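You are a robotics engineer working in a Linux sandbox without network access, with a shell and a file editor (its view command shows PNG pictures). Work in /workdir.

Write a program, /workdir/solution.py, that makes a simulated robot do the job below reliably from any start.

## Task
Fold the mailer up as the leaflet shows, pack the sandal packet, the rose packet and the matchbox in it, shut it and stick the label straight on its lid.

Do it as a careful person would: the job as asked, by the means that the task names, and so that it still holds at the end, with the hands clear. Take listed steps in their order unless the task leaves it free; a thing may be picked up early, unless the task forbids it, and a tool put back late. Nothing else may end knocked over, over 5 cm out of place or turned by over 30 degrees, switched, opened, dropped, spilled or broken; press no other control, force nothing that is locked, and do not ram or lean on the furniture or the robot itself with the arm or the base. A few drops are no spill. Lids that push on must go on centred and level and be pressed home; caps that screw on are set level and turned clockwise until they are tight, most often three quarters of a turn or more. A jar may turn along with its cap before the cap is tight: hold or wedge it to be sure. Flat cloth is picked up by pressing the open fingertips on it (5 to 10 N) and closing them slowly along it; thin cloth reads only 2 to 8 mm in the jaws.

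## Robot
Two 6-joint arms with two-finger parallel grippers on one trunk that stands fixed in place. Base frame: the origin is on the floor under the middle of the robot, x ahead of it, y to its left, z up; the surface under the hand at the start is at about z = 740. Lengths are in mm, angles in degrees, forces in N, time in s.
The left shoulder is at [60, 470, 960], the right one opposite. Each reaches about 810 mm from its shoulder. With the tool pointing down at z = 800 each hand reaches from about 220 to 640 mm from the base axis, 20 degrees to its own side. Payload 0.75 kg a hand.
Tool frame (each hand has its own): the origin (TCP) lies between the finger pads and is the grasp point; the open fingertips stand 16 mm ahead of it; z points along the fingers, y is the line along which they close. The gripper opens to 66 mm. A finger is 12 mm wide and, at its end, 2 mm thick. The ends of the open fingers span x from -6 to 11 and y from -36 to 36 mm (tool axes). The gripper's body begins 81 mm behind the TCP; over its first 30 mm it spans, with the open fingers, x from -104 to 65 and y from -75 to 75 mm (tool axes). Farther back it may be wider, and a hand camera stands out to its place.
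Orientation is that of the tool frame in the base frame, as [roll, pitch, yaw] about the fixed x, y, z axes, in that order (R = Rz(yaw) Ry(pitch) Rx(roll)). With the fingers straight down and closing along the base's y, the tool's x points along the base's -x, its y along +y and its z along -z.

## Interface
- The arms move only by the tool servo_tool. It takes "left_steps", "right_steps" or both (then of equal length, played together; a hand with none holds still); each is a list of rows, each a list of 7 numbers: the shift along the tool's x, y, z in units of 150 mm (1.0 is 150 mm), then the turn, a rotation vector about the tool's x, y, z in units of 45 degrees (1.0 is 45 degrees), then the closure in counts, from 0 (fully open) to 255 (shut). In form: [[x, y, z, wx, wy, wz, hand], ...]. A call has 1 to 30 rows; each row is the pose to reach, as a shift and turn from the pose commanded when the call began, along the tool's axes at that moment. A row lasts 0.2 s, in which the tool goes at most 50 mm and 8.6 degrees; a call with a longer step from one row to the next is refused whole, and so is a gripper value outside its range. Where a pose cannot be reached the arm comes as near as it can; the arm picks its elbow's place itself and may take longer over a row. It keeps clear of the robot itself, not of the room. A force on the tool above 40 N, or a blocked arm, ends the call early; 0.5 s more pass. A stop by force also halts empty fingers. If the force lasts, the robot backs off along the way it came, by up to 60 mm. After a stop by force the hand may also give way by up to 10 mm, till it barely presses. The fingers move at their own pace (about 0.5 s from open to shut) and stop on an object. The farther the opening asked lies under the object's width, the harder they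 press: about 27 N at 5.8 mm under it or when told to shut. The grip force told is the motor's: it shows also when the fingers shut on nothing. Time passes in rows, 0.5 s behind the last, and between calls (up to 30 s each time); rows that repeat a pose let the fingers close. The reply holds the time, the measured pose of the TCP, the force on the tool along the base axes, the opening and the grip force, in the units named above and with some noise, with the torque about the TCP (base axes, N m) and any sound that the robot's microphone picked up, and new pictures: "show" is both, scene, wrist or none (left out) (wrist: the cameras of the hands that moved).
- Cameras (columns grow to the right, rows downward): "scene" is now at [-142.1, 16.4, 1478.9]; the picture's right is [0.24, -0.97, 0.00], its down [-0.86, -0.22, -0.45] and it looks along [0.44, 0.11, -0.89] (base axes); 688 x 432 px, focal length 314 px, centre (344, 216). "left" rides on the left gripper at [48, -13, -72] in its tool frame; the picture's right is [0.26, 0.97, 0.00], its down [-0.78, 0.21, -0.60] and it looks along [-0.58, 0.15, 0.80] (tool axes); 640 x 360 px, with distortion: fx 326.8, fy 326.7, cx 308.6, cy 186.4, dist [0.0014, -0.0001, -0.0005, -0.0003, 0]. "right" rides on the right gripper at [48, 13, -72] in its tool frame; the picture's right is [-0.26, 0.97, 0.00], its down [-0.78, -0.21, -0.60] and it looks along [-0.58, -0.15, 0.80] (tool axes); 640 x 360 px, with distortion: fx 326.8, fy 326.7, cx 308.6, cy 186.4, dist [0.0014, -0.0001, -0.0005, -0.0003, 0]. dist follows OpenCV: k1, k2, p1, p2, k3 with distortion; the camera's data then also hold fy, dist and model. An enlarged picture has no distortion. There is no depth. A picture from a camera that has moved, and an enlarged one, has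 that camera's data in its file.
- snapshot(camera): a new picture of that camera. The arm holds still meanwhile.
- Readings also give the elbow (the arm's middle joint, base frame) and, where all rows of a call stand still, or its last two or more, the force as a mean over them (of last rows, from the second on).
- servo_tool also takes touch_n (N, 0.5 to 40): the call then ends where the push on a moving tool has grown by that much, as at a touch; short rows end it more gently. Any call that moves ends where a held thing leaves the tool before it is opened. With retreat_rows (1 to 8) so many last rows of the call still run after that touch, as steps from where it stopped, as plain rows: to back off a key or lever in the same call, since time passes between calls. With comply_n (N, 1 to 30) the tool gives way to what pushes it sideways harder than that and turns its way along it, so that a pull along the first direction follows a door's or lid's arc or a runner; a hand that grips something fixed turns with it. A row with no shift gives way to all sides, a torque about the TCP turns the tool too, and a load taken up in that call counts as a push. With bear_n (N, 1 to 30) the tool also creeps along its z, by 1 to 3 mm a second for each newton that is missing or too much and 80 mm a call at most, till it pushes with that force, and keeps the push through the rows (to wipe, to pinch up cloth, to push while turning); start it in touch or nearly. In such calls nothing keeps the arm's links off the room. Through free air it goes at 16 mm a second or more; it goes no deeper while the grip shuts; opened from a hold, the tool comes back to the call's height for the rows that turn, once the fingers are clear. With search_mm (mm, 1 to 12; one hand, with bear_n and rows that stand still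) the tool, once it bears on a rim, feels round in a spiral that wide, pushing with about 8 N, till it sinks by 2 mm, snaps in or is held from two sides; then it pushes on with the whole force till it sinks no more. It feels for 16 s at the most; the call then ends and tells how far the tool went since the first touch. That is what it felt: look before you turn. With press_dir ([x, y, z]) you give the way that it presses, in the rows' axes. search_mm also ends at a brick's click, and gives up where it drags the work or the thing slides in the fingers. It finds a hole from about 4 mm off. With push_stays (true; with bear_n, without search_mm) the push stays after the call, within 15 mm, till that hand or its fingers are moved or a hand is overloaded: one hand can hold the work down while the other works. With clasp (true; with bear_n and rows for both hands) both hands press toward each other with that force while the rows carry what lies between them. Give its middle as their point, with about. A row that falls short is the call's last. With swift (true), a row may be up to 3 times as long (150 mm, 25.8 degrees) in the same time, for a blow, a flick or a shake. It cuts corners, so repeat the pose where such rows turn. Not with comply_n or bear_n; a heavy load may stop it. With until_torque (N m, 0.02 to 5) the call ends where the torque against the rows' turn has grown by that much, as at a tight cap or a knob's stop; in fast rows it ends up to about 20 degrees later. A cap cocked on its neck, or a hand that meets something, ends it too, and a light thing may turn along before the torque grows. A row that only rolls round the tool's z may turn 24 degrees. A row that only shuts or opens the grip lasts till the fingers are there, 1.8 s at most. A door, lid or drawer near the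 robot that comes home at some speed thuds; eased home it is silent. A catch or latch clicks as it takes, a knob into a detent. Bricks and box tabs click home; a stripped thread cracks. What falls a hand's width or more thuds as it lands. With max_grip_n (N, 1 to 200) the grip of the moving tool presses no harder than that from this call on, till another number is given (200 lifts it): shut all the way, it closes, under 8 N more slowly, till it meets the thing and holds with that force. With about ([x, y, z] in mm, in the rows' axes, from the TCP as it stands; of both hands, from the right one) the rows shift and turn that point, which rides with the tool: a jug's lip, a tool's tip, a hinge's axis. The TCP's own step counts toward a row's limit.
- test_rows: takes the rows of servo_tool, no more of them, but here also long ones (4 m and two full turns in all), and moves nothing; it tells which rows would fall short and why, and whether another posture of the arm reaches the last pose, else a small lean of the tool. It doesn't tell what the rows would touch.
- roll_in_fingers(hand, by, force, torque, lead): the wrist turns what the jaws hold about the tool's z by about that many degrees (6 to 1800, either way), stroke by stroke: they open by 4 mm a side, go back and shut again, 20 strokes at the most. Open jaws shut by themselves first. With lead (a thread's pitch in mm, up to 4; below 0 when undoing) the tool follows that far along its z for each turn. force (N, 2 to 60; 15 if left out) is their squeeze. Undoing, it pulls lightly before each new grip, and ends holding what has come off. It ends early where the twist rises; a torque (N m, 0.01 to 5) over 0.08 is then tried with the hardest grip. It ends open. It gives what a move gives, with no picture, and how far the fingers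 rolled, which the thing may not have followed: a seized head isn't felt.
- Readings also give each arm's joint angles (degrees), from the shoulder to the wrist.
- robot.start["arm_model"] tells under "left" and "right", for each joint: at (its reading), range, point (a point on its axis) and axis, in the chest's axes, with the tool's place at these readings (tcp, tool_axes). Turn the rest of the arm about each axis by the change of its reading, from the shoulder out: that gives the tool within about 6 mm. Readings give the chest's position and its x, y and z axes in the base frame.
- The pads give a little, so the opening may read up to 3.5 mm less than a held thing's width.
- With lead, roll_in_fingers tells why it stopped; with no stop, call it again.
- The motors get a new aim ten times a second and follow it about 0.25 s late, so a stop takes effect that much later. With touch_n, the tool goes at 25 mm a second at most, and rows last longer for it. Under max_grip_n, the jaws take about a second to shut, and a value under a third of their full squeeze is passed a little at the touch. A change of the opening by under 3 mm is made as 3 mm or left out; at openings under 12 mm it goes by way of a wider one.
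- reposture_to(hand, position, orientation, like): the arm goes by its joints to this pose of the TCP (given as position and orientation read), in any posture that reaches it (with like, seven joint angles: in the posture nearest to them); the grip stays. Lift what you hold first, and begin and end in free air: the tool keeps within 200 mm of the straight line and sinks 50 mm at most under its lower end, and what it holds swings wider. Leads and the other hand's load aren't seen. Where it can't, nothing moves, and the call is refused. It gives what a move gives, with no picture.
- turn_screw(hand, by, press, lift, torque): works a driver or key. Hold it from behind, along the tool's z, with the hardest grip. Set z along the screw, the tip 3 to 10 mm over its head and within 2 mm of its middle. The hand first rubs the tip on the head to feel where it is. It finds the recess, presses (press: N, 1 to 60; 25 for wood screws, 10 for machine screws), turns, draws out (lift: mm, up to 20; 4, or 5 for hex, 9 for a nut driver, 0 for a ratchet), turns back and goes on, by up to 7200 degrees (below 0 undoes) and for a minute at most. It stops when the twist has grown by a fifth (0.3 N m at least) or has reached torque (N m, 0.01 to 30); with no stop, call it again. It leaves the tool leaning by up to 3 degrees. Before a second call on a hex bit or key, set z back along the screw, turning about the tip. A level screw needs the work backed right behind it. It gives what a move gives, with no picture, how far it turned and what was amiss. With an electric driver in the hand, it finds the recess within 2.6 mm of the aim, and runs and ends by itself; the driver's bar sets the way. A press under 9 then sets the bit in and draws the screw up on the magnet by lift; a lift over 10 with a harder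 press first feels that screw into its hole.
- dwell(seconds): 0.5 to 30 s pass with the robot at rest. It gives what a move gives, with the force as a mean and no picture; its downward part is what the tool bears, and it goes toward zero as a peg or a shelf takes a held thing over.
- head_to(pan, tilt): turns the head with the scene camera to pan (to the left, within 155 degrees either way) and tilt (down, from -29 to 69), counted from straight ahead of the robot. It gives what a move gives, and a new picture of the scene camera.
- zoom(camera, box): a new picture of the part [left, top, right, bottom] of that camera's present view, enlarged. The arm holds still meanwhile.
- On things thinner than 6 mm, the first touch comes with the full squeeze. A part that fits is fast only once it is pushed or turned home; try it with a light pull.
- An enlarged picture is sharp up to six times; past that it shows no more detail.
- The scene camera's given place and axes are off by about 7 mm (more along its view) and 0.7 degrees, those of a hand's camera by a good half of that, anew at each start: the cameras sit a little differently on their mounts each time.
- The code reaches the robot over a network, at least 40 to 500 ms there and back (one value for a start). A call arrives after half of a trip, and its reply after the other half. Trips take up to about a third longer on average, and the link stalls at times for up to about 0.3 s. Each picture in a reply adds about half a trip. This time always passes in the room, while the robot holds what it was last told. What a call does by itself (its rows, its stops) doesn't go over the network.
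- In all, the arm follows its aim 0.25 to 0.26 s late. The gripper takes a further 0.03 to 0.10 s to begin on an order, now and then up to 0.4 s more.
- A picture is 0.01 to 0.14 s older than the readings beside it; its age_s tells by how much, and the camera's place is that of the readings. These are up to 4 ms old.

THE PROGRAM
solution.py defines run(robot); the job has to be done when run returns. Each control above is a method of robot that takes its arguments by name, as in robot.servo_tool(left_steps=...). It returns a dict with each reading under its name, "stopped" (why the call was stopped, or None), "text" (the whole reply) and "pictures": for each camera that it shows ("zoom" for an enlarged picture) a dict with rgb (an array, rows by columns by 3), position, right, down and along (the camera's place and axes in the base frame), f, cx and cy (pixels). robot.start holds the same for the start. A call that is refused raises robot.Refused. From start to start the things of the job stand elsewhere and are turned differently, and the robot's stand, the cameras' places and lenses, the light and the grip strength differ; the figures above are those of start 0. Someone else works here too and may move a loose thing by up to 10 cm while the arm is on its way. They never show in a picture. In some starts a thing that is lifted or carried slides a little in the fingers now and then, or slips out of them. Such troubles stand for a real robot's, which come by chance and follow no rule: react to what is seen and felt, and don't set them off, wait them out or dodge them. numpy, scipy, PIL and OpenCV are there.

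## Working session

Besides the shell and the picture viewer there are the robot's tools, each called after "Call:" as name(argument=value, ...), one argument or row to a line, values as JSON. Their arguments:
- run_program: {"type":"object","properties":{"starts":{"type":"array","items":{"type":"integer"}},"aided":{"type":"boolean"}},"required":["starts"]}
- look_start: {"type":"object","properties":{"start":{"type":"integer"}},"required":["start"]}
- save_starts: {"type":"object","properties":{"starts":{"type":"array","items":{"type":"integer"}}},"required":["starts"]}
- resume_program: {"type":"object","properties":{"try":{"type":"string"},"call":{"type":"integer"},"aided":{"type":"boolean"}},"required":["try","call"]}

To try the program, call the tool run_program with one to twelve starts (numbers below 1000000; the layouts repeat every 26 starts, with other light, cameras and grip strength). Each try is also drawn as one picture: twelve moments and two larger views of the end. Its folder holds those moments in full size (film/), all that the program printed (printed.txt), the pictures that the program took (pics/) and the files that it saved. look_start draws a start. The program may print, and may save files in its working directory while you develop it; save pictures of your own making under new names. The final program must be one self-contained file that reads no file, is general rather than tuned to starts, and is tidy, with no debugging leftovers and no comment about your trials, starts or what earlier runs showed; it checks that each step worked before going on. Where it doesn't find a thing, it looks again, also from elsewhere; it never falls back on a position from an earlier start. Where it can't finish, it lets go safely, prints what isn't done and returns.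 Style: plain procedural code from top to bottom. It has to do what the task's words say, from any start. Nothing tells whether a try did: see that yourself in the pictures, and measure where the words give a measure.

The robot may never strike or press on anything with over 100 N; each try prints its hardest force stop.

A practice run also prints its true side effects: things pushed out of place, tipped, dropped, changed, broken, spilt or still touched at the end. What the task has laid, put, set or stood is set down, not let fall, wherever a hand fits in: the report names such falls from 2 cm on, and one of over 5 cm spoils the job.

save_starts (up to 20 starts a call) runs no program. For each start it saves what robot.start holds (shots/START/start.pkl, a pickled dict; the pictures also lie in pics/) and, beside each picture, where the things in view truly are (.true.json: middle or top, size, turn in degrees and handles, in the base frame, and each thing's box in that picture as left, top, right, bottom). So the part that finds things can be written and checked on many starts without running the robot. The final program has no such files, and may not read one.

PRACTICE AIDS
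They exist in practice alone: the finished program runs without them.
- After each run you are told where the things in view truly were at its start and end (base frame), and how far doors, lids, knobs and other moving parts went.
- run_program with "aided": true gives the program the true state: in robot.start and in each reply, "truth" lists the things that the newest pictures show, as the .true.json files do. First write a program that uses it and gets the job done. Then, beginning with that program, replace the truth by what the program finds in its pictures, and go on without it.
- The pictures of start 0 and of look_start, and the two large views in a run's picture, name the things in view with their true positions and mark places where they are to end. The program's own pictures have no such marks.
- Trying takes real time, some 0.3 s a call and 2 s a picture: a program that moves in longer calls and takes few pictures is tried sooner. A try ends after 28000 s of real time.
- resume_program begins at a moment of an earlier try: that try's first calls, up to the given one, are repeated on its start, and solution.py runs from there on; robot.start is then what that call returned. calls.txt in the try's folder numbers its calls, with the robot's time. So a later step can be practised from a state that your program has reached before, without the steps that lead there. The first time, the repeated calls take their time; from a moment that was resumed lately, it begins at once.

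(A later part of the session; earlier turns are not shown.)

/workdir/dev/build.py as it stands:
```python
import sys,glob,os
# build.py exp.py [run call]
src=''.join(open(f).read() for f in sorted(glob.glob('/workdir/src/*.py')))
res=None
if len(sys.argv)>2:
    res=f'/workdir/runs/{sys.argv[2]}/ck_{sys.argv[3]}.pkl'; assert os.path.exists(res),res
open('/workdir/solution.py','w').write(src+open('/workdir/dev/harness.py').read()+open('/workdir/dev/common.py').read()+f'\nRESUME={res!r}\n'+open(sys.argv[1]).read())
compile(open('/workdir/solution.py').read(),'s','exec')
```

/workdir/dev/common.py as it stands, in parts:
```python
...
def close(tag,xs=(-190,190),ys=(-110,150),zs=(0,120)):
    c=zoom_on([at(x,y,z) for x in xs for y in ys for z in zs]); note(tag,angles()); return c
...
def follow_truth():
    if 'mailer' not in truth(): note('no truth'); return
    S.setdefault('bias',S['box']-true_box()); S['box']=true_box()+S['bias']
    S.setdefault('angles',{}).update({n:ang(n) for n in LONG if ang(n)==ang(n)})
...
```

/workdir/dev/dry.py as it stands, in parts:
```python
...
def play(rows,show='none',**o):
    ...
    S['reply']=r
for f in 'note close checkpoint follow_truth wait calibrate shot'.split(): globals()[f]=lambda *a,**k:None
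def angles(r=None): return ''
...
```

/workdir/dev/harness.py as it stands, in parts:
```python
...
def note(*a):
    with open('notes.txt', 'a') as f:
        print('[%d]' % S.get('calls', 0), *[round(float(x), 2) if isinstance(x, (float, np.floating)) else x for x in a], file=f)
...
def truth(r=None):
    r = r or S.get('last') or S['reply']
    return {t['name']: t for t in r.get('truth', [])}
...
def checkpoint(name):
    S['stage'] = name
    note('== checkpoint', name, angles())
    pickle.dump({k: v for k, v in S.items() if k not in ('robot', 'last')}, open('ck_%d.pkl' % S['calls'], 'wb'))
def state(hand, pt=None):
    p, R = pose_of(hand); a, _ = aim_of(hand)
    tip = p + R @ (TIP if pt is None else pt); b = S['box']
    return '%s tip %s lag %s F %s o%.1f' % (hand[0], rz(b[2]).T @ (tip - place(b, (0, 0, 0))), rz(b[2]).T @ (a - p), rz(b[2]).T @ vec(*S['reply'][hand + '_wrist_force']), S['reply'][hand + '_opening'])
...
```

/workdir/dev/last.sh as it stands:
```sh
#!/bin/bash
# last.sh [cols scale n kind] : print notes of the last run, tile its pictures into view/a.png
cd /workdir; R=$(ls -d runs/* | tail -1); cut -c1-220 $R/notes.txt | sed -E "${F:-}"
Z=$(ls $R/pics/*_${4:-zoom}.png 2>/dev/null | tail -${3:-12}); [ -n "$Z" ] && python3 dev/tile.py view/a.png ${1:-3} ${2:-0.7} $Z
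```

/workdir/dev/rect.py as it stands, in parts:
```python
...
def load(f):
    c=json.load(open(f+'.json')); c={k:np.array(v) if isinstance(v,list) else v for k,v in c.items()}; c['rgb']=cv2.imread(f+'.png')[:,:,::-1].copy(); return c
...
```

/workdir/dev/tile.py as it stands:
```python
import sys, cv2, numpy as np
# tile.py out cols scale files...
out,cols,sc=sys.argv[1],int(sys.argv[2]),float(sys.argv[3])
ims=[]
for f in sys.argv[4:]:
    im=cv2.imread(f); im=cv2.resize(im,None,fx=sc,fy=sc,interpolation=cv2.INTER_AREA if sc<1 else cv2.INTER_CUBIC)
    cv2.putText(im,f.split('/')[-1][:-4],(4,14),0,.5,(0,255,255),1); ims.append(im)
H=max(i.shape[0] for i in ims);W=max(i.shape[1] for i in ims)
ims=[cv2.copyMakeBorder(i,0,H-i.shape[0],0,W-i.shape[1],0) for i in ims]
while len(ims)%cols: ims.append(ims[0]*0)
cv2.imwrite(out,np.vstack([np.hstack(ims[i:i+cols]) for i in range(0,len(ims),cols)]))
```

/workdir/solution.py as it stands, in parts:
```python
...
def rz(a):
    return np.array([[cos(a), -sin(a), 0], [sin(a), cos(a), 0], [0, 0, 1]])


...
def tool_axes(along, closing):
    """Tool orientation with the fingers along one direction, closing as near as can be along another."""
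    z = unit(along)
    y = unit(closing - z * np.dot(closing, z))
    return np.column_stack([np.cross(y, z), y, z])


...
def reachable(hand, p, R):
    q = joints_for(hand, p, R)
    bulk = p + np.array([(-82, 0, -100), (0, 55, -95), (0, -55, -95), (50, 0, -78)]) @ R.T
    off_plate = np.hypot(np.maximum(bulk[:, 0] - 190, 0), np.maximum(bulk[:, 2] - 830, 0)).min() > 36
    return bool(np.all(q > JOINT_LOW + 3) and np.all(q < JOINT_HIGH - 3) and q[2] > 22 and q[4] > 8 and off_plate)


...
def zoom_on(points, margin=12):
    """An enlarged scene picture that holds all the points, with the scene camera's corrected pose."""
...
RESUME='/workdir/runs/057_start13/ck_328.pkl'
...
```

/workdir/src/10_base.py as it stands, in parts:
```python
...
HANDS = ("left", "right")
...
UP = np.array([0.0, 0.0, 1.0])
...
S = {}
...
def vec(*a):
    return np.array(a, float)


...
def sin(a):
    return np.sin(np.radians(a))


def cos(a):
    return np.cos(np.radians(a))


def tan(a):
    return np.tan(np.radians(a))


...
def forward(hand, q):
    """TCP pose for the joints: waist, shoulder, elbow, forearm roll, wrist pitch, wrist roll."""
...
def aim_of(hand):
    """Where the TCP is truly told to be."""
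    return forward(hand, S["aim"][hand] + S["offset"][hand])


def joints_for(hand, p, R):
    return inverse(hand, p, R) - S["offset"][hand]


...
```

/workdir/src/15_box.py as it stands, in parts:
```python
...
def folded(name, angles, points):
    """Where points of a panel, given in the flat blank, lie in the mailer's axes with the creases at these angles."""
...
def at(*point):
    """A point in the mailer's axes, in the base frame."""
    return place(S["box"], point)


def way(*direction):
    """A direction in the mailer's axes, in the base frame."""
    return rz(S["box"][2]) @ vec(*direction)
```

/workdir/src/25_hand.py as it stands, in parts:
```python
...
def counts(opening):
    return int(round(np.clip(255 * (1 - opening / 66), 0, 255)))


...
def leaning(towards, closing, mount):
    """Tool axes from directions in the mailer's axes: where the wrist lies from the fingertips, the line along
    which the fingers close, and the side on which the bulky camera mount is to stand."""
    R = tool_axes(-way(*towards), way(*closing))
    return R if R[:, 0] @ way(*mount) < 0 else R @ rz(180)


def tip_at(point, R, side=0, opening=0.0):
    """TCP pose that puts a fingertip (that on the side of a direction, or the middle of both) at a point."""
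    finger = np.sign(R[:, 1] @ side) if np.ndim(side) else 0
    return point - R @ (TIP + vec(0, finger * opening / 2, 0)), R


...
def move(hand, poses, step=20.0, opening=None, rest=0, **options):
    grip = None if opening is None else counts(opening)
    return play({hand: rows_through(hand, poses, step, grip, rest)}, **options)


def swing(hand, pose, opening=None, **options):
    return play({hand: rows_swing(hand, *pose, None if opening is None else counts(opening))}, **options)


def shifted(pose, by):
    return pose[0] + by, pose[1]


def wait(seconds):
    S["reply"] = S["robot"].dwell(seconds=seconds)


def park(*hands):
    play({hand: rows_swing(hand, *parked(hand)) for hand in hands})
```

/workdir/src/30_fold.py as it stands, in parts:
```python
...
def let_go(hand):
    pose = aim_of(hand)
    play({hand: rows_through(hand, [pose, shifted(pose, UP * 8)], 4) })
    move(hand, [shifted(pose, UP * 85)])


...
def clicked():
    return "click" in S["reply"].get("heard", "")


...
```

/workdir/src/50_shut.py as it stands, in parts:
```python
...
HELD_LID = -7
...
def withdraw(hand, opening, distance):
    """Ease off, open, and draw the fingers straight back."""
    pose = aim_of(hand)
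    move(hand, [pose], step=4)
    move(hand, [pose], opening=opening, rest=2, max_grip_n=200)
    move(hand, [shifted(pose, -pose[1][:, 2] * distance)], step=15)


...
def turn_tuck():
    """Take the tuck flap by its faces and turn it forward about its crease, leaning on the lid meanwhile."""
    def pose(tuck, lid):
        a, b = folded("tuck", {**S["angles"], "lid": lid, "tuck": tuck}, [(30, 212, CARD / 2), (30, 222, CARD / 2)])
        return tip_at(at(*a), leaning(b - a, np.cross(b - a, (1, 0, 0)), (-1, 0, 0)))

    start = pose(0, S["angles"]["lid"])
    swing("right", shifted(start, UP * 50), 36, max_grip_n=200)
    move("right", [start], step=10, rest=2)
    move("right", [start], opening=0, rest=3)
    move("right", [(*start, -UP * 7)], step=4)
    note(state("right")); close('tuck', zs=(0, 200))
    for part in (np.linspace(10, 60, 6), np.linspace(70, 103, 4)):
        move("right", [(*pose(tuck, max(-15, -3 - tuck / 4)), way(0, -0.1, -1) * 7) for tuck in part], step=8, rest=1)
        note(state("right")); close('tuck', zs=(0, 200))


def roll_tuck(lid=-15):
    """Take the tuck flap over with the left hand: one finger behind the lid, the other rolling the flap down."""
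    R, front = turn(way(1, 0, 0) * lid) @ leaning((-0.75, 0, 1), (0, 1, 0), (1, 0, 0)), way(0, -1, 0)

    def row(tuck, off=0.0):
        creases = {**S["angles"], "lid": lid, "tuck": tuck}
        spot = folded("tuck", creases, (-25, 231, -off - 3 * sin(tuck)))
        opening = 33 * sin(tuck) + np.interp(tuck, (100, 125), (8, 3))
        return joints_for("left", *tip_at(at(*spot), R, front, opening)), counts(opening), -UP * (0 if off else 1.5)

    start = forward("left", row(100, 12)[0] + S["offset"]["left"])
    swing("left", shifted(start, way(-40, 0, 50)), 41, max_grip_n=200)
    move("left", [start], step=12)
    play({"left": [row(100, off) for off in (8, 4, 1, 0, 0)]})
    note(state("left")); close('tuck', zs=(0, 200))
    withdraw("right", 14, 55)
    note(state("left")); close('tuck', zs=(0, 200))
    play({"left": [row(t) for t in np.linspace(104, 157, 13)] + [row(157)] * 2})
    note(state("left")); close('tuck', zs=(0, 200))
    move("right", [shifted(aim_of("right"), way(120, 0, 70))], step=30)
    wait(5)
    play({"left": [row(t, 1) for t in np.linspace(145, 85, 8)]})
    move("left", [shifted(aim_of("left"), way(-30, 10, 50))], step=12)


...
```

View /workdir/view/a.png

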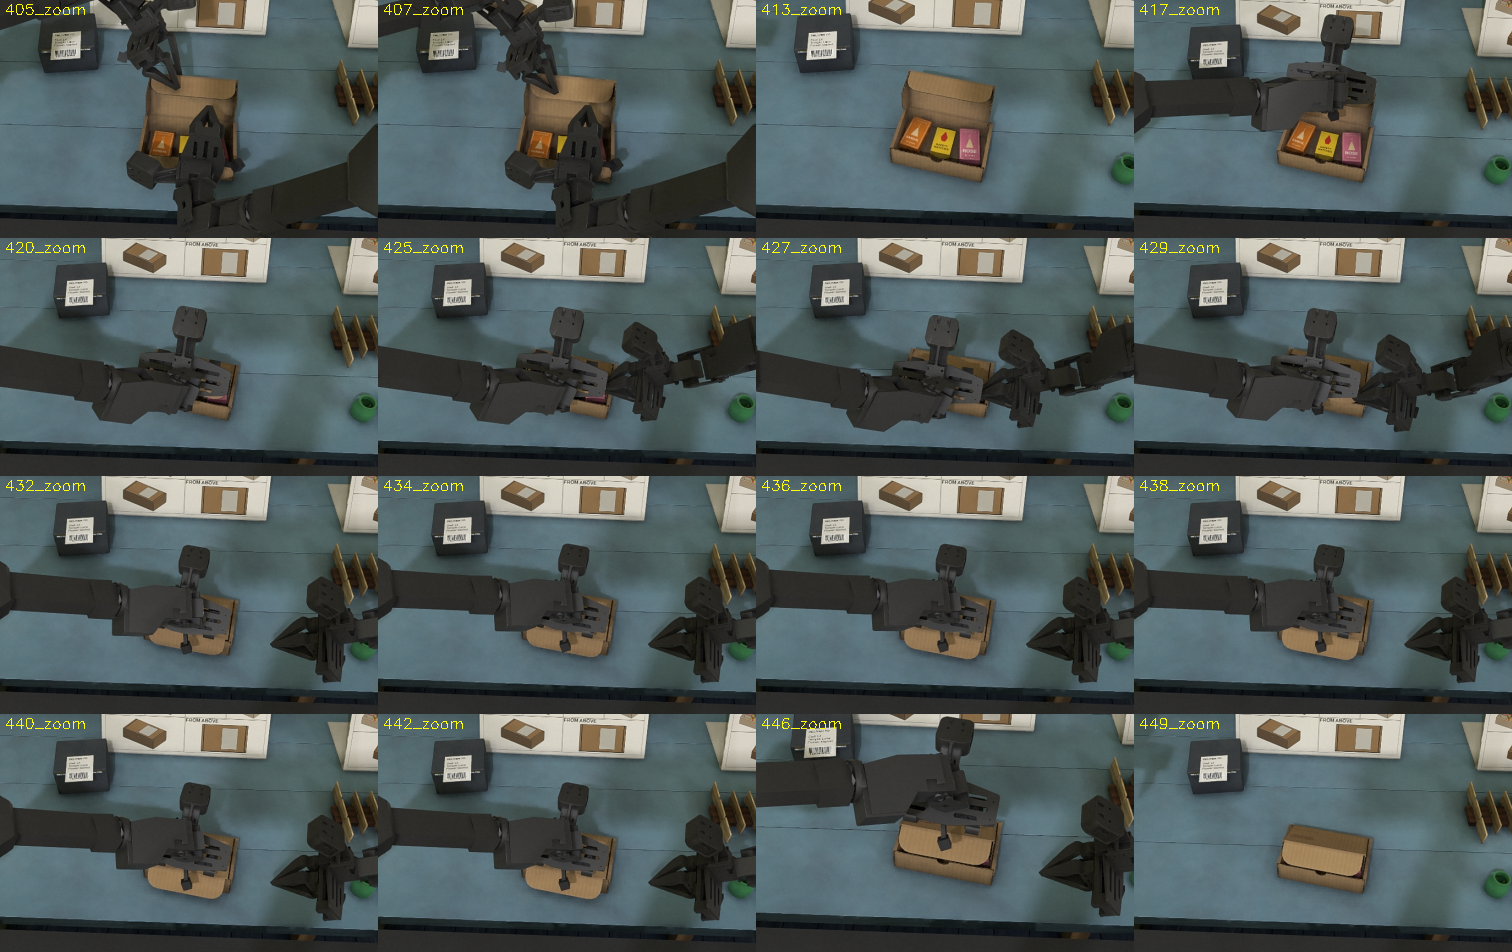

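```bash
cd /workdir
cp src/50_shut.py dev/old_shut_guide.txt
python3 - <<'E'
s=open('/workdir/src/50_shut.py').read()
s=s[:s.index('def roll_tuck')]
s=s.replace('max(-15, -3 - tuck / 4)','max(HELD_LID, -3 - tuck / 4)').replace('np.linspace(70, 103, 4)','np.linspace(70, 100, 4)')
s+='''def corner_row(lid, tuck, lean, sideways, reach, push, wider=0.0):
    """A row in which the left fingertips pinch lid and tuck flap from outside, the front one so far from their crease."""
    creases = {**S["angles"], "lid": lid, "tuck": tuck}
    front = folded("tuck", creases, (-15, 198 + reach, 0))
    normal, closing, back = vec(0, cos(lid), sin(lid)), vec(0, cos(lean), sin(lean)), vec(0, -sin(lean), cos(lean))
    opening = (folded("lid", creases, (-15, 150, 0)) - front) @ normal / (closing @ normal)
    R = leaning(back - vec(tan(sideways), 0, 0), closing, (1, 0, 0))
    tips = at(*(front + closing * (opening - wider) / 2 + back * 5 * abs(sin(sideways))))
    return joints_for("left", *tip_at(tips, R)), counts(opening + wider), way(0, *push)


def take_corner():
    """Take the tuck flap over with the left hand: one finger behind the lid, the other rolling the flap down."""
    def row(tuck, push=0.0):
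        return corner_row(HELD_LID, tuck, -15, 37, 33, (0, -push))

    start = forward("left", row(100)[0] + S["offset"]["left"])
    swing("left", shifted(start, way(-40, 0, 65)), 44, max_grip_n=200)
    move("left", [shifted(start, UP * 14), shifted(start, UP * 3)], step=8)
    play({"left": [row(100)] * 2 + [row(103, 1)] * 2})
    note(state("left")); close('tuck', zs=(0, 200))
    withdraw("right", 14, 55)
    play({"left": [row(tuck, 1.5) for tuck in np.linspace(106, 125, 7)]})
    note(state("left")); close('tuck', zs=(0, 200))
    move("right", [shifted(aim_of("right"), way(130, 0, 70))], step=30)


def lower_lid():
    """Lower the lid with its tuck flap pinched in, till the flap is well inside the front wall; let the flap go,
    and press the lid home with the rear finger."""
    def row(lid, wider=0.0):
        lean, sideways, reach = (np.interp(lid, (HELD_LID, 25, 73), ends) for ends in ((-15, 10, 42), (37, 15, -5), (33, 32, 27)))
        return corner_row(lid, 125, lean, sideways, reach, vec(sin(lid), -cos(lid)) * 1.5 - vec(cos(lid), sin(lid)) * 0.6, wider)

    for a, b in ((HELD_LID, 20), (20, 50), (50, 73)):
        play({"left": [row(lid) for lid in np.linspace(a, b, 12)]})
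        note(state("left")); close('lid', zs=(0, 200))

    def pose(lid, lean, opening):
        R = leaning((0.1, -tan(lean), 1), (0, cos(lean), sin(lean)), (1, 0, 0))
        return tip_at(at(*folded("lid", {**S["angles"], "lid": lid}, (-15, 198 - 24, 0))), R, way(0, 1, 0), opening)

    play({"left": [(joints_for("left", *pose(73, 42, o)), counts(o), -UP * 0.6) for o in (30, 36, 42, 48, 48, 48)]})
    note(state("left")); close('lid', zs=(0, 200))
    move("left", [(*pose(lid, lean, 48), -UP) for lid, lean in np.linspace((75, 36), (88, 15), 6)], step=5, rest=1)
    note(state("left")); close('lid', zs=(0, 200))
    for force in (2, 6, 10, 15, 20):
        move("left", [(*pose(90, 15, 48), -UP * force)], step=3, rest=1)
        note(state("left")); close('lid', zs=(0, 200))
        if clicked():
            break
    wait(5)
    let_go("left")
'''
open('/workdir/src/50_shut.py','w').write(s)
E
cat > dev/e24.py <<'E'
def experiment():
    S['watch']=['lid','left wing','right wing']
    turn_tuck(); take_corner(); S['watch']=[]; park('right'); checkpoint('corner')
    lower_lid(); close('shut'); park(*HANDS); close('shut',zs=(0,200)); follow_truth(); checkpoint('shut')
E
python3 dev/build.py dev/e24.py 056_start13 319 && python3 dev/dry.py
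```

```text
lower_lid:1092<experiment:5 left plate 2.2 bar
dry run done
```

```bash
cd /workdir && python3 - <<'E'
s=open('/workdir/src/50_shut.py').read()
s=s.replace('(-15, 10, 42)','(-15, 10, 40)').replace('*pose(73, 42, o)','*pose(73, 40 - max(0, o - 36) / 2, o)').replace('np.linspace((75, 36), (88, 15), 6)','np.linspace((75, 30), (88, 15), 6)')
open('/workdir/src/50_shut.py','w').write(s)
E
python3 dev/build.py dev/e24.py 056_start13 319 && python3 dev/dry.py
```

```text
dry run done
```

Call:
resume_program(
  try="056_start13",
  call=319,
  aided=true,
)

```text
start 13: the program ran to its end; ended at 899 s after 46 calls; force stops 0; side effects: none; picture: runs/060_start13/film.png
truly, at the start (base frame, mm): mailer middle [345.0, -61.0, 741.0], turned -97.0 degrees; sandal packet middle [479.0, -261.0, 751.0], turned 126.0 degrees; mailer inside top [349.0, -62.0, 742.0], turned -97.0 degrees; rose packet middle [578.0, -277.0, 751.0], turned -85.0 degrees; matchbox middle [311.0, -288.0, 748.0], turned -100.0 degrees; label middle [575.0, 231.0, 815.0], turned -82.0 degrees; mailer right inner wall middle [326.0, -222.0, 741.0], turned to 0.0 degrees (shut 90.0, open 0.0); mailer right wall top middle [329.0, -197.0, 741.0], turned to -0.0 degrees (shut 90.0, open 0.0); mailer right outer wall middle [332.0, -170.0, 741.0], turned to -0.0 degrees (shut 90.0, open 0.0); mailer right back ear middle [405.0, -174.0, 741.0], turned to 0.0 degrees (shut 90.0, open 0.0); green pot middle [330.0, -360.0, 762.0], turned -90.0 degrees; mailer right front ear middle [260.0, -157.0, 741.0], turned to -0.0 degrees (shut 90.0, open 0.0); mailer right lid wing middle [483.0, -173.0, 741.0], turned to 0.0 degrees (shut 90.0, open 0.0); mailer back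 wall middle [419.0, -70.0, 741.0], turned to -0.0 degrees (shut 90.0, open 0.0); mailer front wall middle [271.0, -52.0, 741.0], turned to 0.0 degrees (shut 90.0, open 0.0); mailer left front ear middle [284.0, 52.0, 741.0], turned to -0.0 degrees (shut 90.0, open 0.0)
truly, at the end (base frame, mm): label middle [575.0, 231.0, 815.0], turned -82.0 degrees; purple pot middle [330.0, -436.0, 762.0], turned -90.0 degrees; green pot middle [330.0, -360.0, 762.0], turned -90.0 degrees; red pot middle [330.0, -512.0, 762.0], turned -90.0 degrees; yellow pot middle [330.0, -588.0, 762.0], turned -90.0 degrees; short divider middle [515.0, -431.0, 761.0], turned 0.0 degrees; short divider middle [515.0, -395.0, 761.0], turned 0.0 degrees; long divider middle [515.0, -359.0, 761.0], turned 0.0 degrees; gift box middle [515.0, -590.0, 777.0], turned -90.0 degrees; mailer right wall top middle [331.0, -103.0, 789.0], turned to 87.2 degrees (shut 90.0, open 0.0); mailer right lid wing middle [329.0, -97.0, 781.0], turned to 90.2 degrees (shut 90.0, open 0.0); mailer right outer wall middle [331.0, -106.0, 765.0], turned to 89.4 degrees (shut 90.0, open 0.0); mailer right inner wall middle [331.0, -101.0, 766.0], turned to 91.9 degrees (shut 90.0, open 0.0); brass burner middle [395.0, -710.0, 768.0], turned -90.0 degrees; mailer left wall top middle [342.0, 64.0, 789.0], turned to 86.8 degrees (shut 90.0, open 0.0); mailer left lid wing middle [339.0, 58.0, 781.0], turned to 88.3 degrees (shut 90.0, open 0.0)
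truly, parts that move: mailer right inner wall turns from 90 (shut) to 0 (open) degrees: 0 at the start, 0 to 91.9 on the way, 91.9 at the end; mailer right wall top turns from 90 (shut) to 0 (open) degrees: -0 at the start, -0 to 87.2 on the way, 87.2 at the end; mailer right outer wall turns from 90 (shut) to 0 (open) degrees: -0 at the start, -0 to 89.4 on the way, 89.4 at the end; mailer right back ear turns from 90 (shut) to 0 (open) degrees: 0 at the start, 0 to 0 on the way, 0 at the end; mailer right front ear turns from 90 (shut) to 0 (open) degrees: -0 at the start, -0 to -0 on the way, -0 at the end; mailer right lid wing turns from 90 (shut) to 0 (open) degrees: 0 at the start, 0 to 90.2 on the way, 90.2 at the end; mailer back wall turns from 90 (shut) to 0 (open) degrees: -0 at the start, -0 to 91.6 on the way, 89.5 at the end; mailer front wall turns from 90 (shut) to 0 (open) degrees: 0 at the start, 0 to 89.5 on the way, 88.7 at the end
```

```bash
cd /workdir && F='s/ oR=.*lid=/ lid=/;s/e[LR][FB]=[0-9]* //g;s/ [oti][LR]=[0-9]*//g' dev/last.sh 4 0.55 16 | cut -c1-130
```

```text
[323] r tip [ 30.4  52.5 159.4] lag [-0.4  0.7  2.3] F [10.6 -7.7  7.8] o1.0
[324] tuck [356, -28, 741] y-95 t0 F=89 B=90 lid=0 tuck=0 wL=87 wR=90
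[325] r tip [ 30.9  51.8 154.2] lag [-0.8  0.3  1.2] F [-0.6  1.3 11.2] o1.0
[326] tuck [356, -28, 744] y-95 t3 F=89 B=90 lid=0 tuck=57 wL=87 wR=90
[327] r tip [ 31.2  50.8 146.1] lag [-1.2 -1.5  0.1] F [ 7.4 -1.5 11. ] o1.0
[328] tuck [356, -28, 744] y-95 t4 F=90 B=90 lid=0 tuck=98 wL=87 wR=90
[331] l tip [-15.5  46.4 144.5] lag [ 0.6  1.  -1.6] F [1.5 3.3 7.2] o34.4
[332] tuck [357, -27, 744] y-95 t3 F=90 B=90 lid=0 tuck=99 wL=87 wR=90
[336] l tip [-14.1  43.7 128.6] lag [-0.9  4.4  2.8] F [ -8.5 -11.9   1. ] o28.6
[337] tuck [357, -28, 741] y-95 t0 F=90 B=90 lid=0 tuck=131 wL=87 wR=90
[339] == checkpoint corner [357, -28, 741] y-95 t0 B=90 lid=0 tuck=132 wL=87 wR=90
[340] l tip [-16.7  12.3 116.6] lag [ 1.7 -0.   2.5] F [12.9 10.  -0.5] o28.8
[341] lid [354, -24, 741] y-94 t0 F=90 B=92 lid=16 tuck=132 wL=87 wR=90
[342] l tip [-15.9 -12.9  91.4] lag [ 0.9 -2.8 -1.8] F [0.4 0.6 4.5] o28.5
[343] lid [354, -24, 741] y-94 t0 F=90 B=92 lid=43 tuck=133 wL=87 wR=90
[344] l tip [-14.7 -24.1  64. ] lag [-0.2 -1.4 -2.7] F [-10.4  -4.1   4.3] o28.3
[345] lid [356, -24, 741] y-94 t0 F=90 B=92 lid=68 tuck=131 wL=88 wR=90
[346] l tip [-15.4 -37.2  60.8] lag [ 0.4 -3.1 -2.7] F [-2.   0.2 -3.6] o46.4
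[347] lid [346, -23, 741] y-94 t0 F=89 B=92 lid=66 tuck=109 wL=88 wR=90
[348] l tip [-15.2 -40.7  51.7] lag [ 0.4 -6.1 -5.6] F [-5.1 -1.   6.8] o47.8
[349] lid [341, -22, 741] y-93 t0 F=87 B=91 lid=80 tuck=104 wL=88 wR=90
[350] l tip [-15.  -40.2  50.9] lag [ 0.2 -6.7 -7.4] F [-9.2 -3.8 11.8] o47.7
[351] lid [341, -22, 741] y-93 t0 F=87 B=91 lid=81 tuck=104 wL=88 wR=90
[352] l tip [-15.  -40.2  50.9] lag [ 0.2 -6.7 -7.4] F [-4.3 -0.6 16.9] o47.7
[353] lid [341, -22, 741] y-93 t0 F=87 B=91 lid=81 tuck=104 wL=88 wR=90
[354] l tip [-15.  -40.2  50.9] lag [ 0.2 -6.7 -7.4] F [-6.1 -1.3 20.1] o47.7
[355] lid [341, -22, 741] y-93 t0 F=87 B=91 lid=81 tuck=104 wL=88 wR=90
[356] l tip [-15.  -40.5  50.4] lag [ 0.2 -6.5 -7. ] F [-7.8 -2.7 24.6] o47.4
[357] lid [341, -22, 741] y-93 t0 F=87 B=91 lid=82 tuck=105 wL=88 wR=90
[358] l tip [-15.  -40.7  48.5] lag [ 0.3 -6.3 -5.1] F [11.8  6.8 29.9] o47.0
[359] lid [341, -22, 741] y-93 t0 F=85 B=91 lid=84 tuck=105 wL=88 wR=90
[363] shut [337, -20, 741] y-94 t0 F=89 B=90 lid=80 tuck=97 wL=88 wR=90
[365] shut [337, -20, 741] y-94 t0 wR=90
[365] == checkpoint shut [337, -20, 741] y-94 t0 wR=90
```

View /workdir/view/a.png

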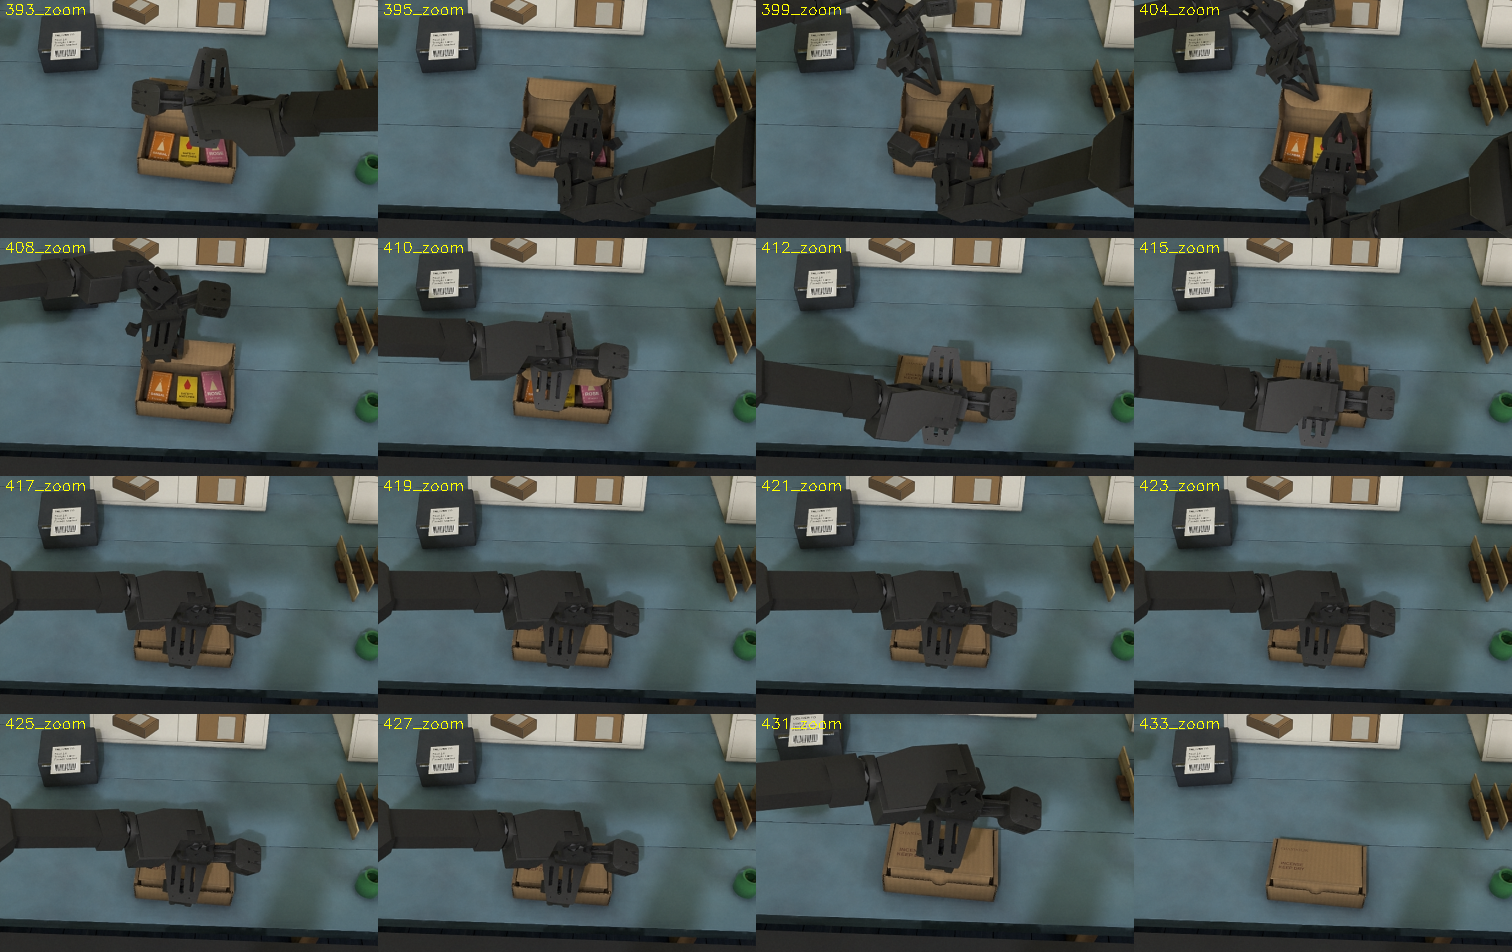

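```bash
cd /workdir
cat > dev/e25.py <<'E'
def experiment():
    R = leaning((-0.3, 0, 1), (1, 0, 0), (0, 1, 0))
    def pose(z): return tip_at(at(0, -36, z + 1.5), R)
    swing('left', pose(120), 0)
    move('left', [pose(70)], rest=1)
    for z in (58, 54, 50):
        move('left', [(*pose(z), -UP*1.5)], step=3, rest=1); note(state('left')); close('lid', zs=(0, 200))
    for force in (4, 8, 12, 16):
        move('left', [(*pose(49), -UP * force)], step=3, rest=1)
        note(state("left")); close('lid', zs=(0, 200))
        if clicked(): break
    wait(3); let_go('left'); park('left'); close('shut'); wait(20); close('shut'); follow_truth(); checkpoint('shut')
    note({k:v for k,v in truth().items() if k in ('label','mailer lid','mailer tuck flap','mailer') or 'place' in k})
    note(list(truth()))
E
python3 dev/build.py dev/e25.py 060_start13 365 && python3 dev/dry.py 2>&1 | tail -2
```

```text
dry run done
```

Call:
resume_program(
  try="060_start13",
  call=365,
  aided=true,
)

```text
start 13: the program ran to its end; ended at 944 s after 23 calls; force stops 0; side effects: none; picture: runs/061_start13/film.png
truly, at the start (base frame, mm): mailer middle [345.0, -61.0, 741.0], turned -97.0 degrees; sandal packet middle [479.0, -261.0, 751.0], turned 126.0 degrees; mailer inside top [349.0, -62.0, 742.0], turned -97.0 degrees; rose packet middle [578.0, -277.0, 751.0], turned -85.0 degrees; matchbox middle [311.0, -288.0, 748.0], turned -100.0 degrees; label middle [575.0, 231.0, 815.0], turned -82.0 degrees; mailer right inner wall middle [326.0, -222.0, 741.0], turned to 0.0 degrees (shut 90.0, open 0.0); mailer right wall top middle [329.0, -197.0, 741.0], turned to -0.0 degrees (shut 90.0, open 0.0); mailer right outer wall middle [332.0,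 -170.0, 741.0], turned to -0.0 degrees (shut 90.0, open 0.0); mailer right back ear middle [405.0, -174.0, 741.0], turned to 0.0 degrees (shut 90.0, open 0.0); green pot middle [330.0, -360.0, 762.0], turned -90.0 degrees; mailer right front ear middle [260.0, -157.0, 741.0], turned to -0.0 degrees (shut 90.0, open 0.0); mailer right lid wing middle [483.0, -173.0, 741.0], turned to 0.0 degrees (shut 90.0, open 0.0); mailer back wall middle [419.0, -70.0, 741.0], turned to -0.0 degrees (shut 90.0, open 0.0); mailer front wall middle [271.0, -52.0, 741.0], turned to 0.0 degrees (shut 90.0, open 0.0); mailer left front ear middle [284.0, 52.0, 741.0], turned to -0.0 degrees (shut 90.0, open 0.0)
truly, at the end (base frame, mm): label middle [575.0, 231.0, 815.0], turned -82.0 degrees; purple pot middle [330.0, -436.0, 762.0], turned -90.0 degrees; green pot middle [330.0, -360.0, 762.0], turned -90.0 degrees; red pot middle [330.0, -512.0, 762.0], turned -90.0 degrees; yellow pot middle [330.0, -588.0, 762.0], turned -90.0 degrees; short divider middle [515.0, -431.0, 761.0], turned 0.0 degrees; short divider middle [515.0, -395.0, 761.0], turned 0.0 degrees; long divider middle [515.0, -359.0, 761.0], turned 0.0 degrees; gift box middle [515.0, -590.0, 777.0], turned -90.0 degrees; mailer right wall top middle [331.0, -103.0, 789.0], turned to 87.2 degrees (shut 90.0, open 0.0); mailer right outer wall middle [331.0, -106.0, 765.0], turned to 89.4 degrees (shut 90.0, open 0.0); mailer right inner wall middle [331.0, -100.0, 766.0], turned to 91.9 degrees (shut 90.0, open 0.0); mailer right lid wing middle [330.0, -97.0, 769.0], turned to 90.2 degrees (shut 90.0, open 0.0); brass burner middle [395.0, -710.0, 768.0], turned -90.0 degrees; mailer left wall top middle [342.0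, 64.0, 789.0], turned to 86.8 degrees (shut 90.0, open 0.0); mailer left outer wall middle [343.0, 66.0, 765.0], turned to 89.4 degrees (shut 90.0, open 0.0)
truly, parts that move: mailer right inner wall turns from 90 (shut) to 0 (open) degrees: 0 at the start, 0 to 91.9 on the way, 91.9 at the end; mailer right wall top turns from 90 (shut) to 0 (open) degrees: -0 at the start, -0 to 87.2 on the way, 87.2 at the end; mailer right outer wall turns from 90 (shut) to 0 (open) degrees: -0 at the start, -0 to 89.4 on the way, 89.4 at the end; mailer right back ear turns from 90 (shut) to 0 (open) degrees: 0 at the start, 0 to 0 on the way, 0 at the end; mailer right front ear turns from 90 (shut) to 0 (open) degrees: -0 at the start, -0 to -0 on the way, -0 at the end; mailer right lid wing turns from 90 (shut) to 0 (open) degrees: 0 at the start, 0 to 90.2 on the way, 90.2 at the end; mailer back wall turns from 90 (shut) to 0 (open) degrees: -0 at the start, -0 to 91.6 on the way, 91.3 at the end; mailer front wall turns from 90 (shut) to 0 (open) degrees: 0 at the start, 0 to 89.5 on the way, 89.3 at the end
```

```bash
cd /workdir && sed 's/ oR=.*lid=/ lid=/;s/e[LR][FB]=[0-9]* //g;s/ [oti][LR]=[0-9]*//g' runs/061*/notes.txt | cut -c1-1200
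```

```text
[368] l tip [ -0.2 -38.1  58.3] lag [0.2 2.2 1.2] F [1.5 1.1 4.9] o0.0
[369] lid [337, -20, 741] y-94 t0 F=89 B=90 lid=85 tuck=94 wL=88 wR=90
[370] l tip [ -0.2 -38.2  54.6] lag [0.2 2.2 0.9] F [1.4 1.  3.8] o0.0
[371] lid [337, -20, 741] y-94 t0 F=89 B=90 lid=87 tuck=92 wL=88 wR=90
[372] l tip [ -0.6 -38.5  50.5] lag [0.6 2.6 1. ] F [0.8 0.6 3.7] o0.0
[373] lid [337, -20, 741] y-94 t0 F=89 B=90 lid=89 tuck=90 wL=89 wR=90
[374] l tip [ -1.7 -39.4  46.7] lag [1.5 3.4 3.8] F [-0.1 -0.   3.6] o0.0
[375] lid [337, -20, 741] y-94 t0 F=89 B=91 lid=92 tuck=88 wL=89 wR=90
[376] l tip [ -1.7 -39.5  46.4] lag [1.6 3.5 4.1] F [0.8 1.4 7.6] o0.0
[377] lid [337, -20, 741] y-94 t0 F=89 B=91 lid=91 tuck=88 wL=89 wR=90
[378] l tip [ -1.7 -39.6  46.2] lag [1.6 3.6 4.3] F [ 2.1  1.  11.3] o0.0
[379] lid [337, -20, 741] y-94 t0 F=89 B=91 lid=91 tuck=88 wL=89 wR=90
[380] l tip [ -1.8 -39.5  45.9] lag [1.7 3.5 4.6] F [ 0.7 -0.8 14.8] o0.0
[381] lid [337, -20, 741] y-94 t0 F=89 B=91 lid=91 tuck=88 wL=89 wR=90
[386] shut [337, -20, 741] y-94 t0
[388] shut [337, -20, 741] y-94 t0
[388] == checkpoint shut [337, -20, 741] y-94 t0
[388] {'mailer': {'name': 'mailer', 'centre': [337.0, -20.0, 741.0], 'size': [171.0, 102.0, 2.0], 'yaw': -94.0, 'tilt': 0, 'foot_top_z': [740.0, 742.0]}, 'label': {'name': 'label', 'centre': [575.0, 231.0, 815.0], 'size': [60.0, 80.0, 0.0], 'yaw': -82.0, 'tilt': 0, 'foot_top_z': [815.0, 816.0]}}
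[388] ['mailer', 'sandal packet', 'mailer inside', 'rose packet', 'matchbox', 'label', 'purple pot', 'green pot', 'red pot', 'yellow pot', 'short divider', 'long divider', 'gift box', 'mailer right wall top', 'mailer right outer wall']
```

```bash
cd /workdir
ls runs/061*/ runs/061*/film; ls runs/061*/pics | tail -4; python3 dev/tile.py view/a.png 2 1.0 $(ls runs/061*/pics/*_zoom.png | tail -2) $(ls runs/061*/film/* | tail -2)
```

```text
runs/061_start13/:
calls.txt
ck_388.pkl
film
film.png
log.pkl
notes.txt
pics
printed.txt
solution.py

runs/061_start13/film:
00_832s.png
01_832s.png
02_877s.png
03_877s.png
04_877s.png
05_877s.png
06_923s.png
07_923s.png
08_923s.png
09_923s.png
10_944s.png
11_944s.png
456_zoom.json
456_zoom.png
458_zoom.json
458_zoom.png
```

View /workdir/runs/061_start13/film.png

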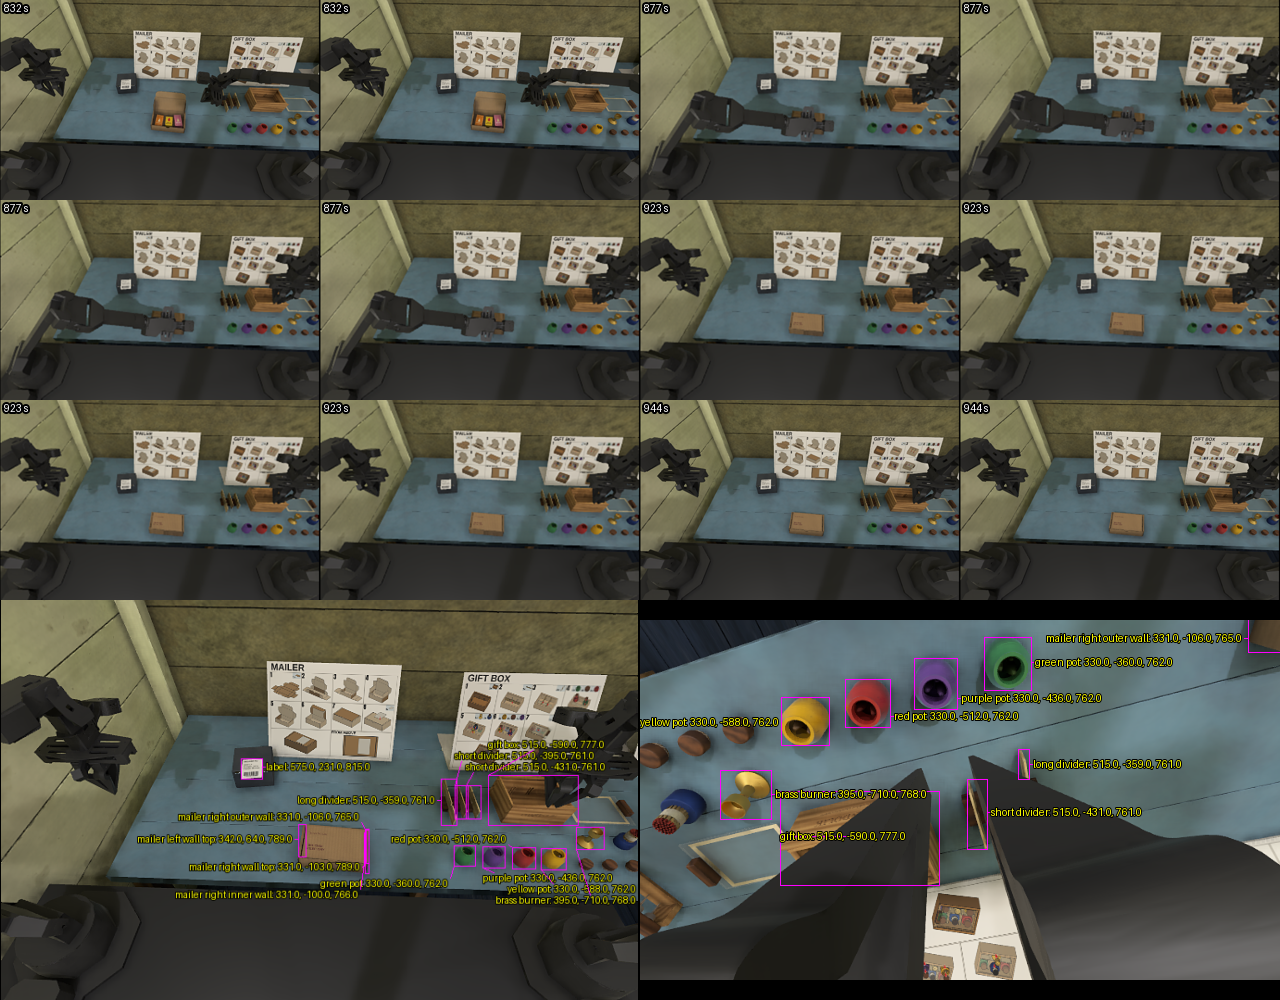

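```bash
cd /workdir && cat > dev/e26.py <<'E'
def experiment():
    L=vec(575,231,815)
    zoom_on([L+vec(x,y,z) for x in (-70,70) for y in (-70,70) for z in (-75,0)])
    zoom_on([vec(700,y,z) for y in (-160,20) for z in (740,850)])
    close('lid',xs=(-90,90),ys=(-55,55),zs=(0,50))
    for along,closing,d in (((1,0.1,-0.35),(0,1,0),130),((0.5,-1,-0.3),(1,0.5,0),120),((0.4,0,-1),(0,1,0),60)):
        R=tool_axes(vec(*along),vec(*closing))
        if R[2,0]<0 and along[2]>-.9: R=R@rz(180)
        look=R@vec(-0.58,0.15,0.8); p=L-look*(d+110)-R@vec(48,-13,-72)
        note(p, joints_for('left',p,R), reachable('left',p,R))
        if reachable('left',p,R) and p[2]>835:
            swing('left',(p,R),66); move('left',[(p,R)],rest=2,show='wrist'); park('left')
E
python3 dev/build.py dev/e26.py 061_start13 388 && sed -i "s/^for f in 'note close/for f in 'zoom_on note close/" dev/dry.py && python3 - <<'E'
import pickle
exec(open('/workdir/solution.py').read())
S.update(pickle.load(open(RESUME,'rb')))
L=vec(575,231,815)
for along,closing,d in (((1,0.1,-0.35),(0,1,0),130),((0.5,-1,-0.3),(1,0.5,0),120),((0.4,0,-1),(0,1,0),60)):
    R=tool_axes(vec(*along),vec(*closing))
    if R[2,0]<0 and along[2]>-.9: R=R@rz(180)
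    look=R@vec(-0.58,0.15,0.8); p=L-look*(d+110)-R@vec(48,-13,-72)
    print(p, joints_for('left',p,R), reachable('left',p,R), R[:,0])
E
python3 - <<'E'
import json,glob
for s in range(26):
    for f in sorted(glob.glob(f'/workdir/shots/{s}/pics/*scene.true.json')):
        t=json.load(open(f)); t=t if isinstance(t,list) else t.get('things',t)
        T={x['name']:x for x in t}
        print(s,T.get('label',{}).get('centre'),T.get('label',{}).get('yaw'),end=' | ')
print(T['label'])
E
```

```text
[490.3 242.6 941.3] [-46.9  17.1 120.7 108.9  50.6  45.8] True [0.3 0.  0.9]
[555.8 317.6 926.5] [  1.3  29.6 105.7 -93.9  63.2 -45.2] True [ 0.1 -0.2  1. ]
[504.3 218.5 855.6] [-35.7  27.7  93.7  20.6  42.  -45.1] True [-0.9  0.  -0.4]
0 [423.0, 334.0, 815.0] -70.0 | 1 [487.0, 286.0, 815.0] -90.0 | 2 [405.0, 278.0, 815.0] -60.0 | 3 [497.0, 280.0, 815.0] -115.0 | 4 [390.0, 281.0, 815.0] -100.0 | 5 [464.0, 267.0, 815.0] -53.0 | 6 [451.0, 284.0, 815.0] -86.0 | 7 [436.0, 347.0, 815.0] -108.0 | 8 [392.0, 276.0, 815.0] -85.0 | 9 [577.0, 327.0, 815.0] -78.0 | 10 [328.0, 343.0, 815.0] -84.0 | 11 [460.0, 257.0, 815.0] -60.0 | 12 [427.0, 208.0, 815.0] -62.0 | 13 [575.0, 231.0, 815.0] -82.0 | 14 [472.0, 377.0, 815.0] -85.0 | 15 [476.0, 267.0, 815.0] -113.0 | 16 [435.0, 296.0, 815.0] -66.0 | 17 [520.0, 212.0, 815.0] -70.0 | 18 [558.0, 251.0, 815.0] -70.0 | 19 [515.0, 259.0, 815.0] -92.0 | 20 [536.0, 237.0, 815.0] -58.0 | 21 [450.0, 303.0, 815.0] -121.0 | 22 [485.0, 236.0, 815.0] -65.0 | 23 [432.0, 255.0, 815.0] -75.0 | 24 [455.0, 322.0, 815.0] -103.0 | 25 [436.0, 224.0, 815.0] -72.0 | {'name': 'label', 'centre': [436.0, 224.0, 815.0], 'size': [60.0, 80.0, 0.0], 'yaw': -72.0, 'tilt': 0, 'foot_top_z': [815.0, 816.0], 'box': [218, 138, 245, 164]}
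```

Call:
resume_program(
  try="061_start13",
  call=388,
  aided=true,
)

```text
start 13: the program ran to its end; ended at 978 s after 12 calls; force stops 0; side effects: none; picture: runs/062_start13/film.png
truly, at the start (base frame, mm): mailer middle [345.0, -61.0, 741.0], turned -97.0 degrees; sandal packet middle [479.0, -261.0, 751.0], turned 126.0 degrees; mailer inside top [349.0, -62.0, 742.0], turned -97.0 degrees; rose packet middle [578.0, -277.0, 751.0], turned -85.0 degrees; matchbox middle [311.0, -288.0, 748.0], turned -100.0 degrees; label middle [575.0, 231.0, 815.0], turned -82.0 degrees; mailer right inner wall middle [326.0, -222.0, 741.0], turned to 0.0 degrees (shut 90.0, open 0.0); mailer right wall top middle [329.0, -197.0, 741.0], turned to -0.0 degrees (shut 90.0, open 0.0); mailer right outer wall middle [332.0, -170.0, 741.0], turned to -0.0 degrees (shut 90.0, open 0.0); mailer right back ear middle [405.0, -174.0, 741.0], turned to 0.0 degrees (shut 90.0, open 0.0); green pot middle [330.0, -360.0, 762.0], turned -90.0 degrees; mailer right front ear middle [260.0, -157.0, 741.0], turned to -0.0 degrees (shut 90.0, open 0.0); mailer right lid wing middle [483.0, -173.0, 741.0], turned to 0.0 degrees (shut 90.0, open 0.0); mailer back wall middle [419.0, -70.0, 741.0], turned to -0.0 degrees (shut 90.0, open 0.0); mailer front wall middle [271.0, -52.0, 741.0], turned to 0.0 degrees (shut 90.0, open 0.0); mailer left front ear middle [284.0, 52.0, 741.0], turned to -0.0 degrees (shut 90.0, open 0.0)
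truly, at the end (base frame, mm): mailer middle [337.0, -20.0, 741.0], turned -94.0 degrees; label middle [575.0, 231.0, 815.0], turned -82.0 degrees; purple pot middle [330.0, -436.0, 762.0], turned -90.0 degrees; green pot middle [330.0, -360.0, 762.0], turned -90.0 degrees; red pot middle [330.0, -512.0, 762.0], turned -90.0 degrees; yellow pot middle [330.0, -588.0, 762.0], turned -90.0 degrees; short divider middle [515.0, -431.0, 761.0], turned 0.0 degrees; short divider middle [515.0, -395.0, 761.0], turned 0.0 degrees; long divider middle [515.0, -359.0, 761.0], turned 0.0 degrees; gift box middle [515.0, -590.0, 777.0], turned -90.0 degrees; mailer right wall top middle [331.0, -103.0, 789.0], turned to 87.2 degrees (shut 90.0, open 0.0); mailer right outer wall middle [331.0, -106.0, 765.0], turned to 89.4 degrees (shut 90.0, open 0.0); mailer right front ear middle [302.0, -101.0, 764.0], turned to 89.4 degrees (shut 90.0, open 0.0); mailer right inner wall middle [331.0, -100.0, 766.0], turned to 91.9 degrees (shut 90.0, open 0.0); mailer right lid wing middle [330.0, -97.0, 769.0], turned to 90.2 degrees (shut 90.0, open 0.0); brass burner middle [395.0, -710.0, 768.0], turned -90.0 degrees
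truly, parts that move: mailer right inner wall turns from 90 (shut) to 0 (open) degrees: 0 at the start, 0 to 91.9 on the way, 91.9 at the end; mailer right wall top turns from 90 (shut) to 0 (open) degrees: -0 at the start, -0 to 87.2 on the way, 87.2 at the end; mailer right outer wall turns from 90 (shut) to 0 (open) degrees: -0 at the start, -0 to 89.4 on the way, 89.4 at the end; mailer right back ear turns from 90 (shut) to 0 (open) degrees: 0 at the start, 0 to 0 on the way, 0 at the end; mailer right front ear turns from 90 (shut) to 0 (open) degrees: -0 at the start, -0 to 89.4 on the way, 89.4 at the end; mailer right lid wing turns from 90 (shut) to 0 (open) degrees: 0 at the start, 0 to 90.2 on the way, 90.2 at the end; mailer back wall turns from 90 (shut) to 0 (open) degrees: -0 at the start, -0 to 91.3 on the way, 91.3 at the end; mailer front wall turns from 90 (shut) to 0 (open) degrees: 0 at the start, 0 to 89.3 on the way, 89.3 at the end
```

```bash
cd /workdir && R=$(ls -d runs/* | tail -1); ls $R/pics/*.png | tail -8; python3 dev/tile.py view/a.png 2 1.1 $(ls $R/pics/*_zoom.png | tail -3) $(ls $R/pics/*_left.png | tail -3)
```

```text
runs/062_start13/pics/459_zoom.png
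runs/062_start13/pics/460_zoom.png
runs/062_start13/pics/461_zoom.png
runs/062_start13/pics/462_zoom.png
runs/062_start13/pics/465_left.png
runs/062_start13/pics/468_left.png
runs/062_start13/pics/471_left.png
```

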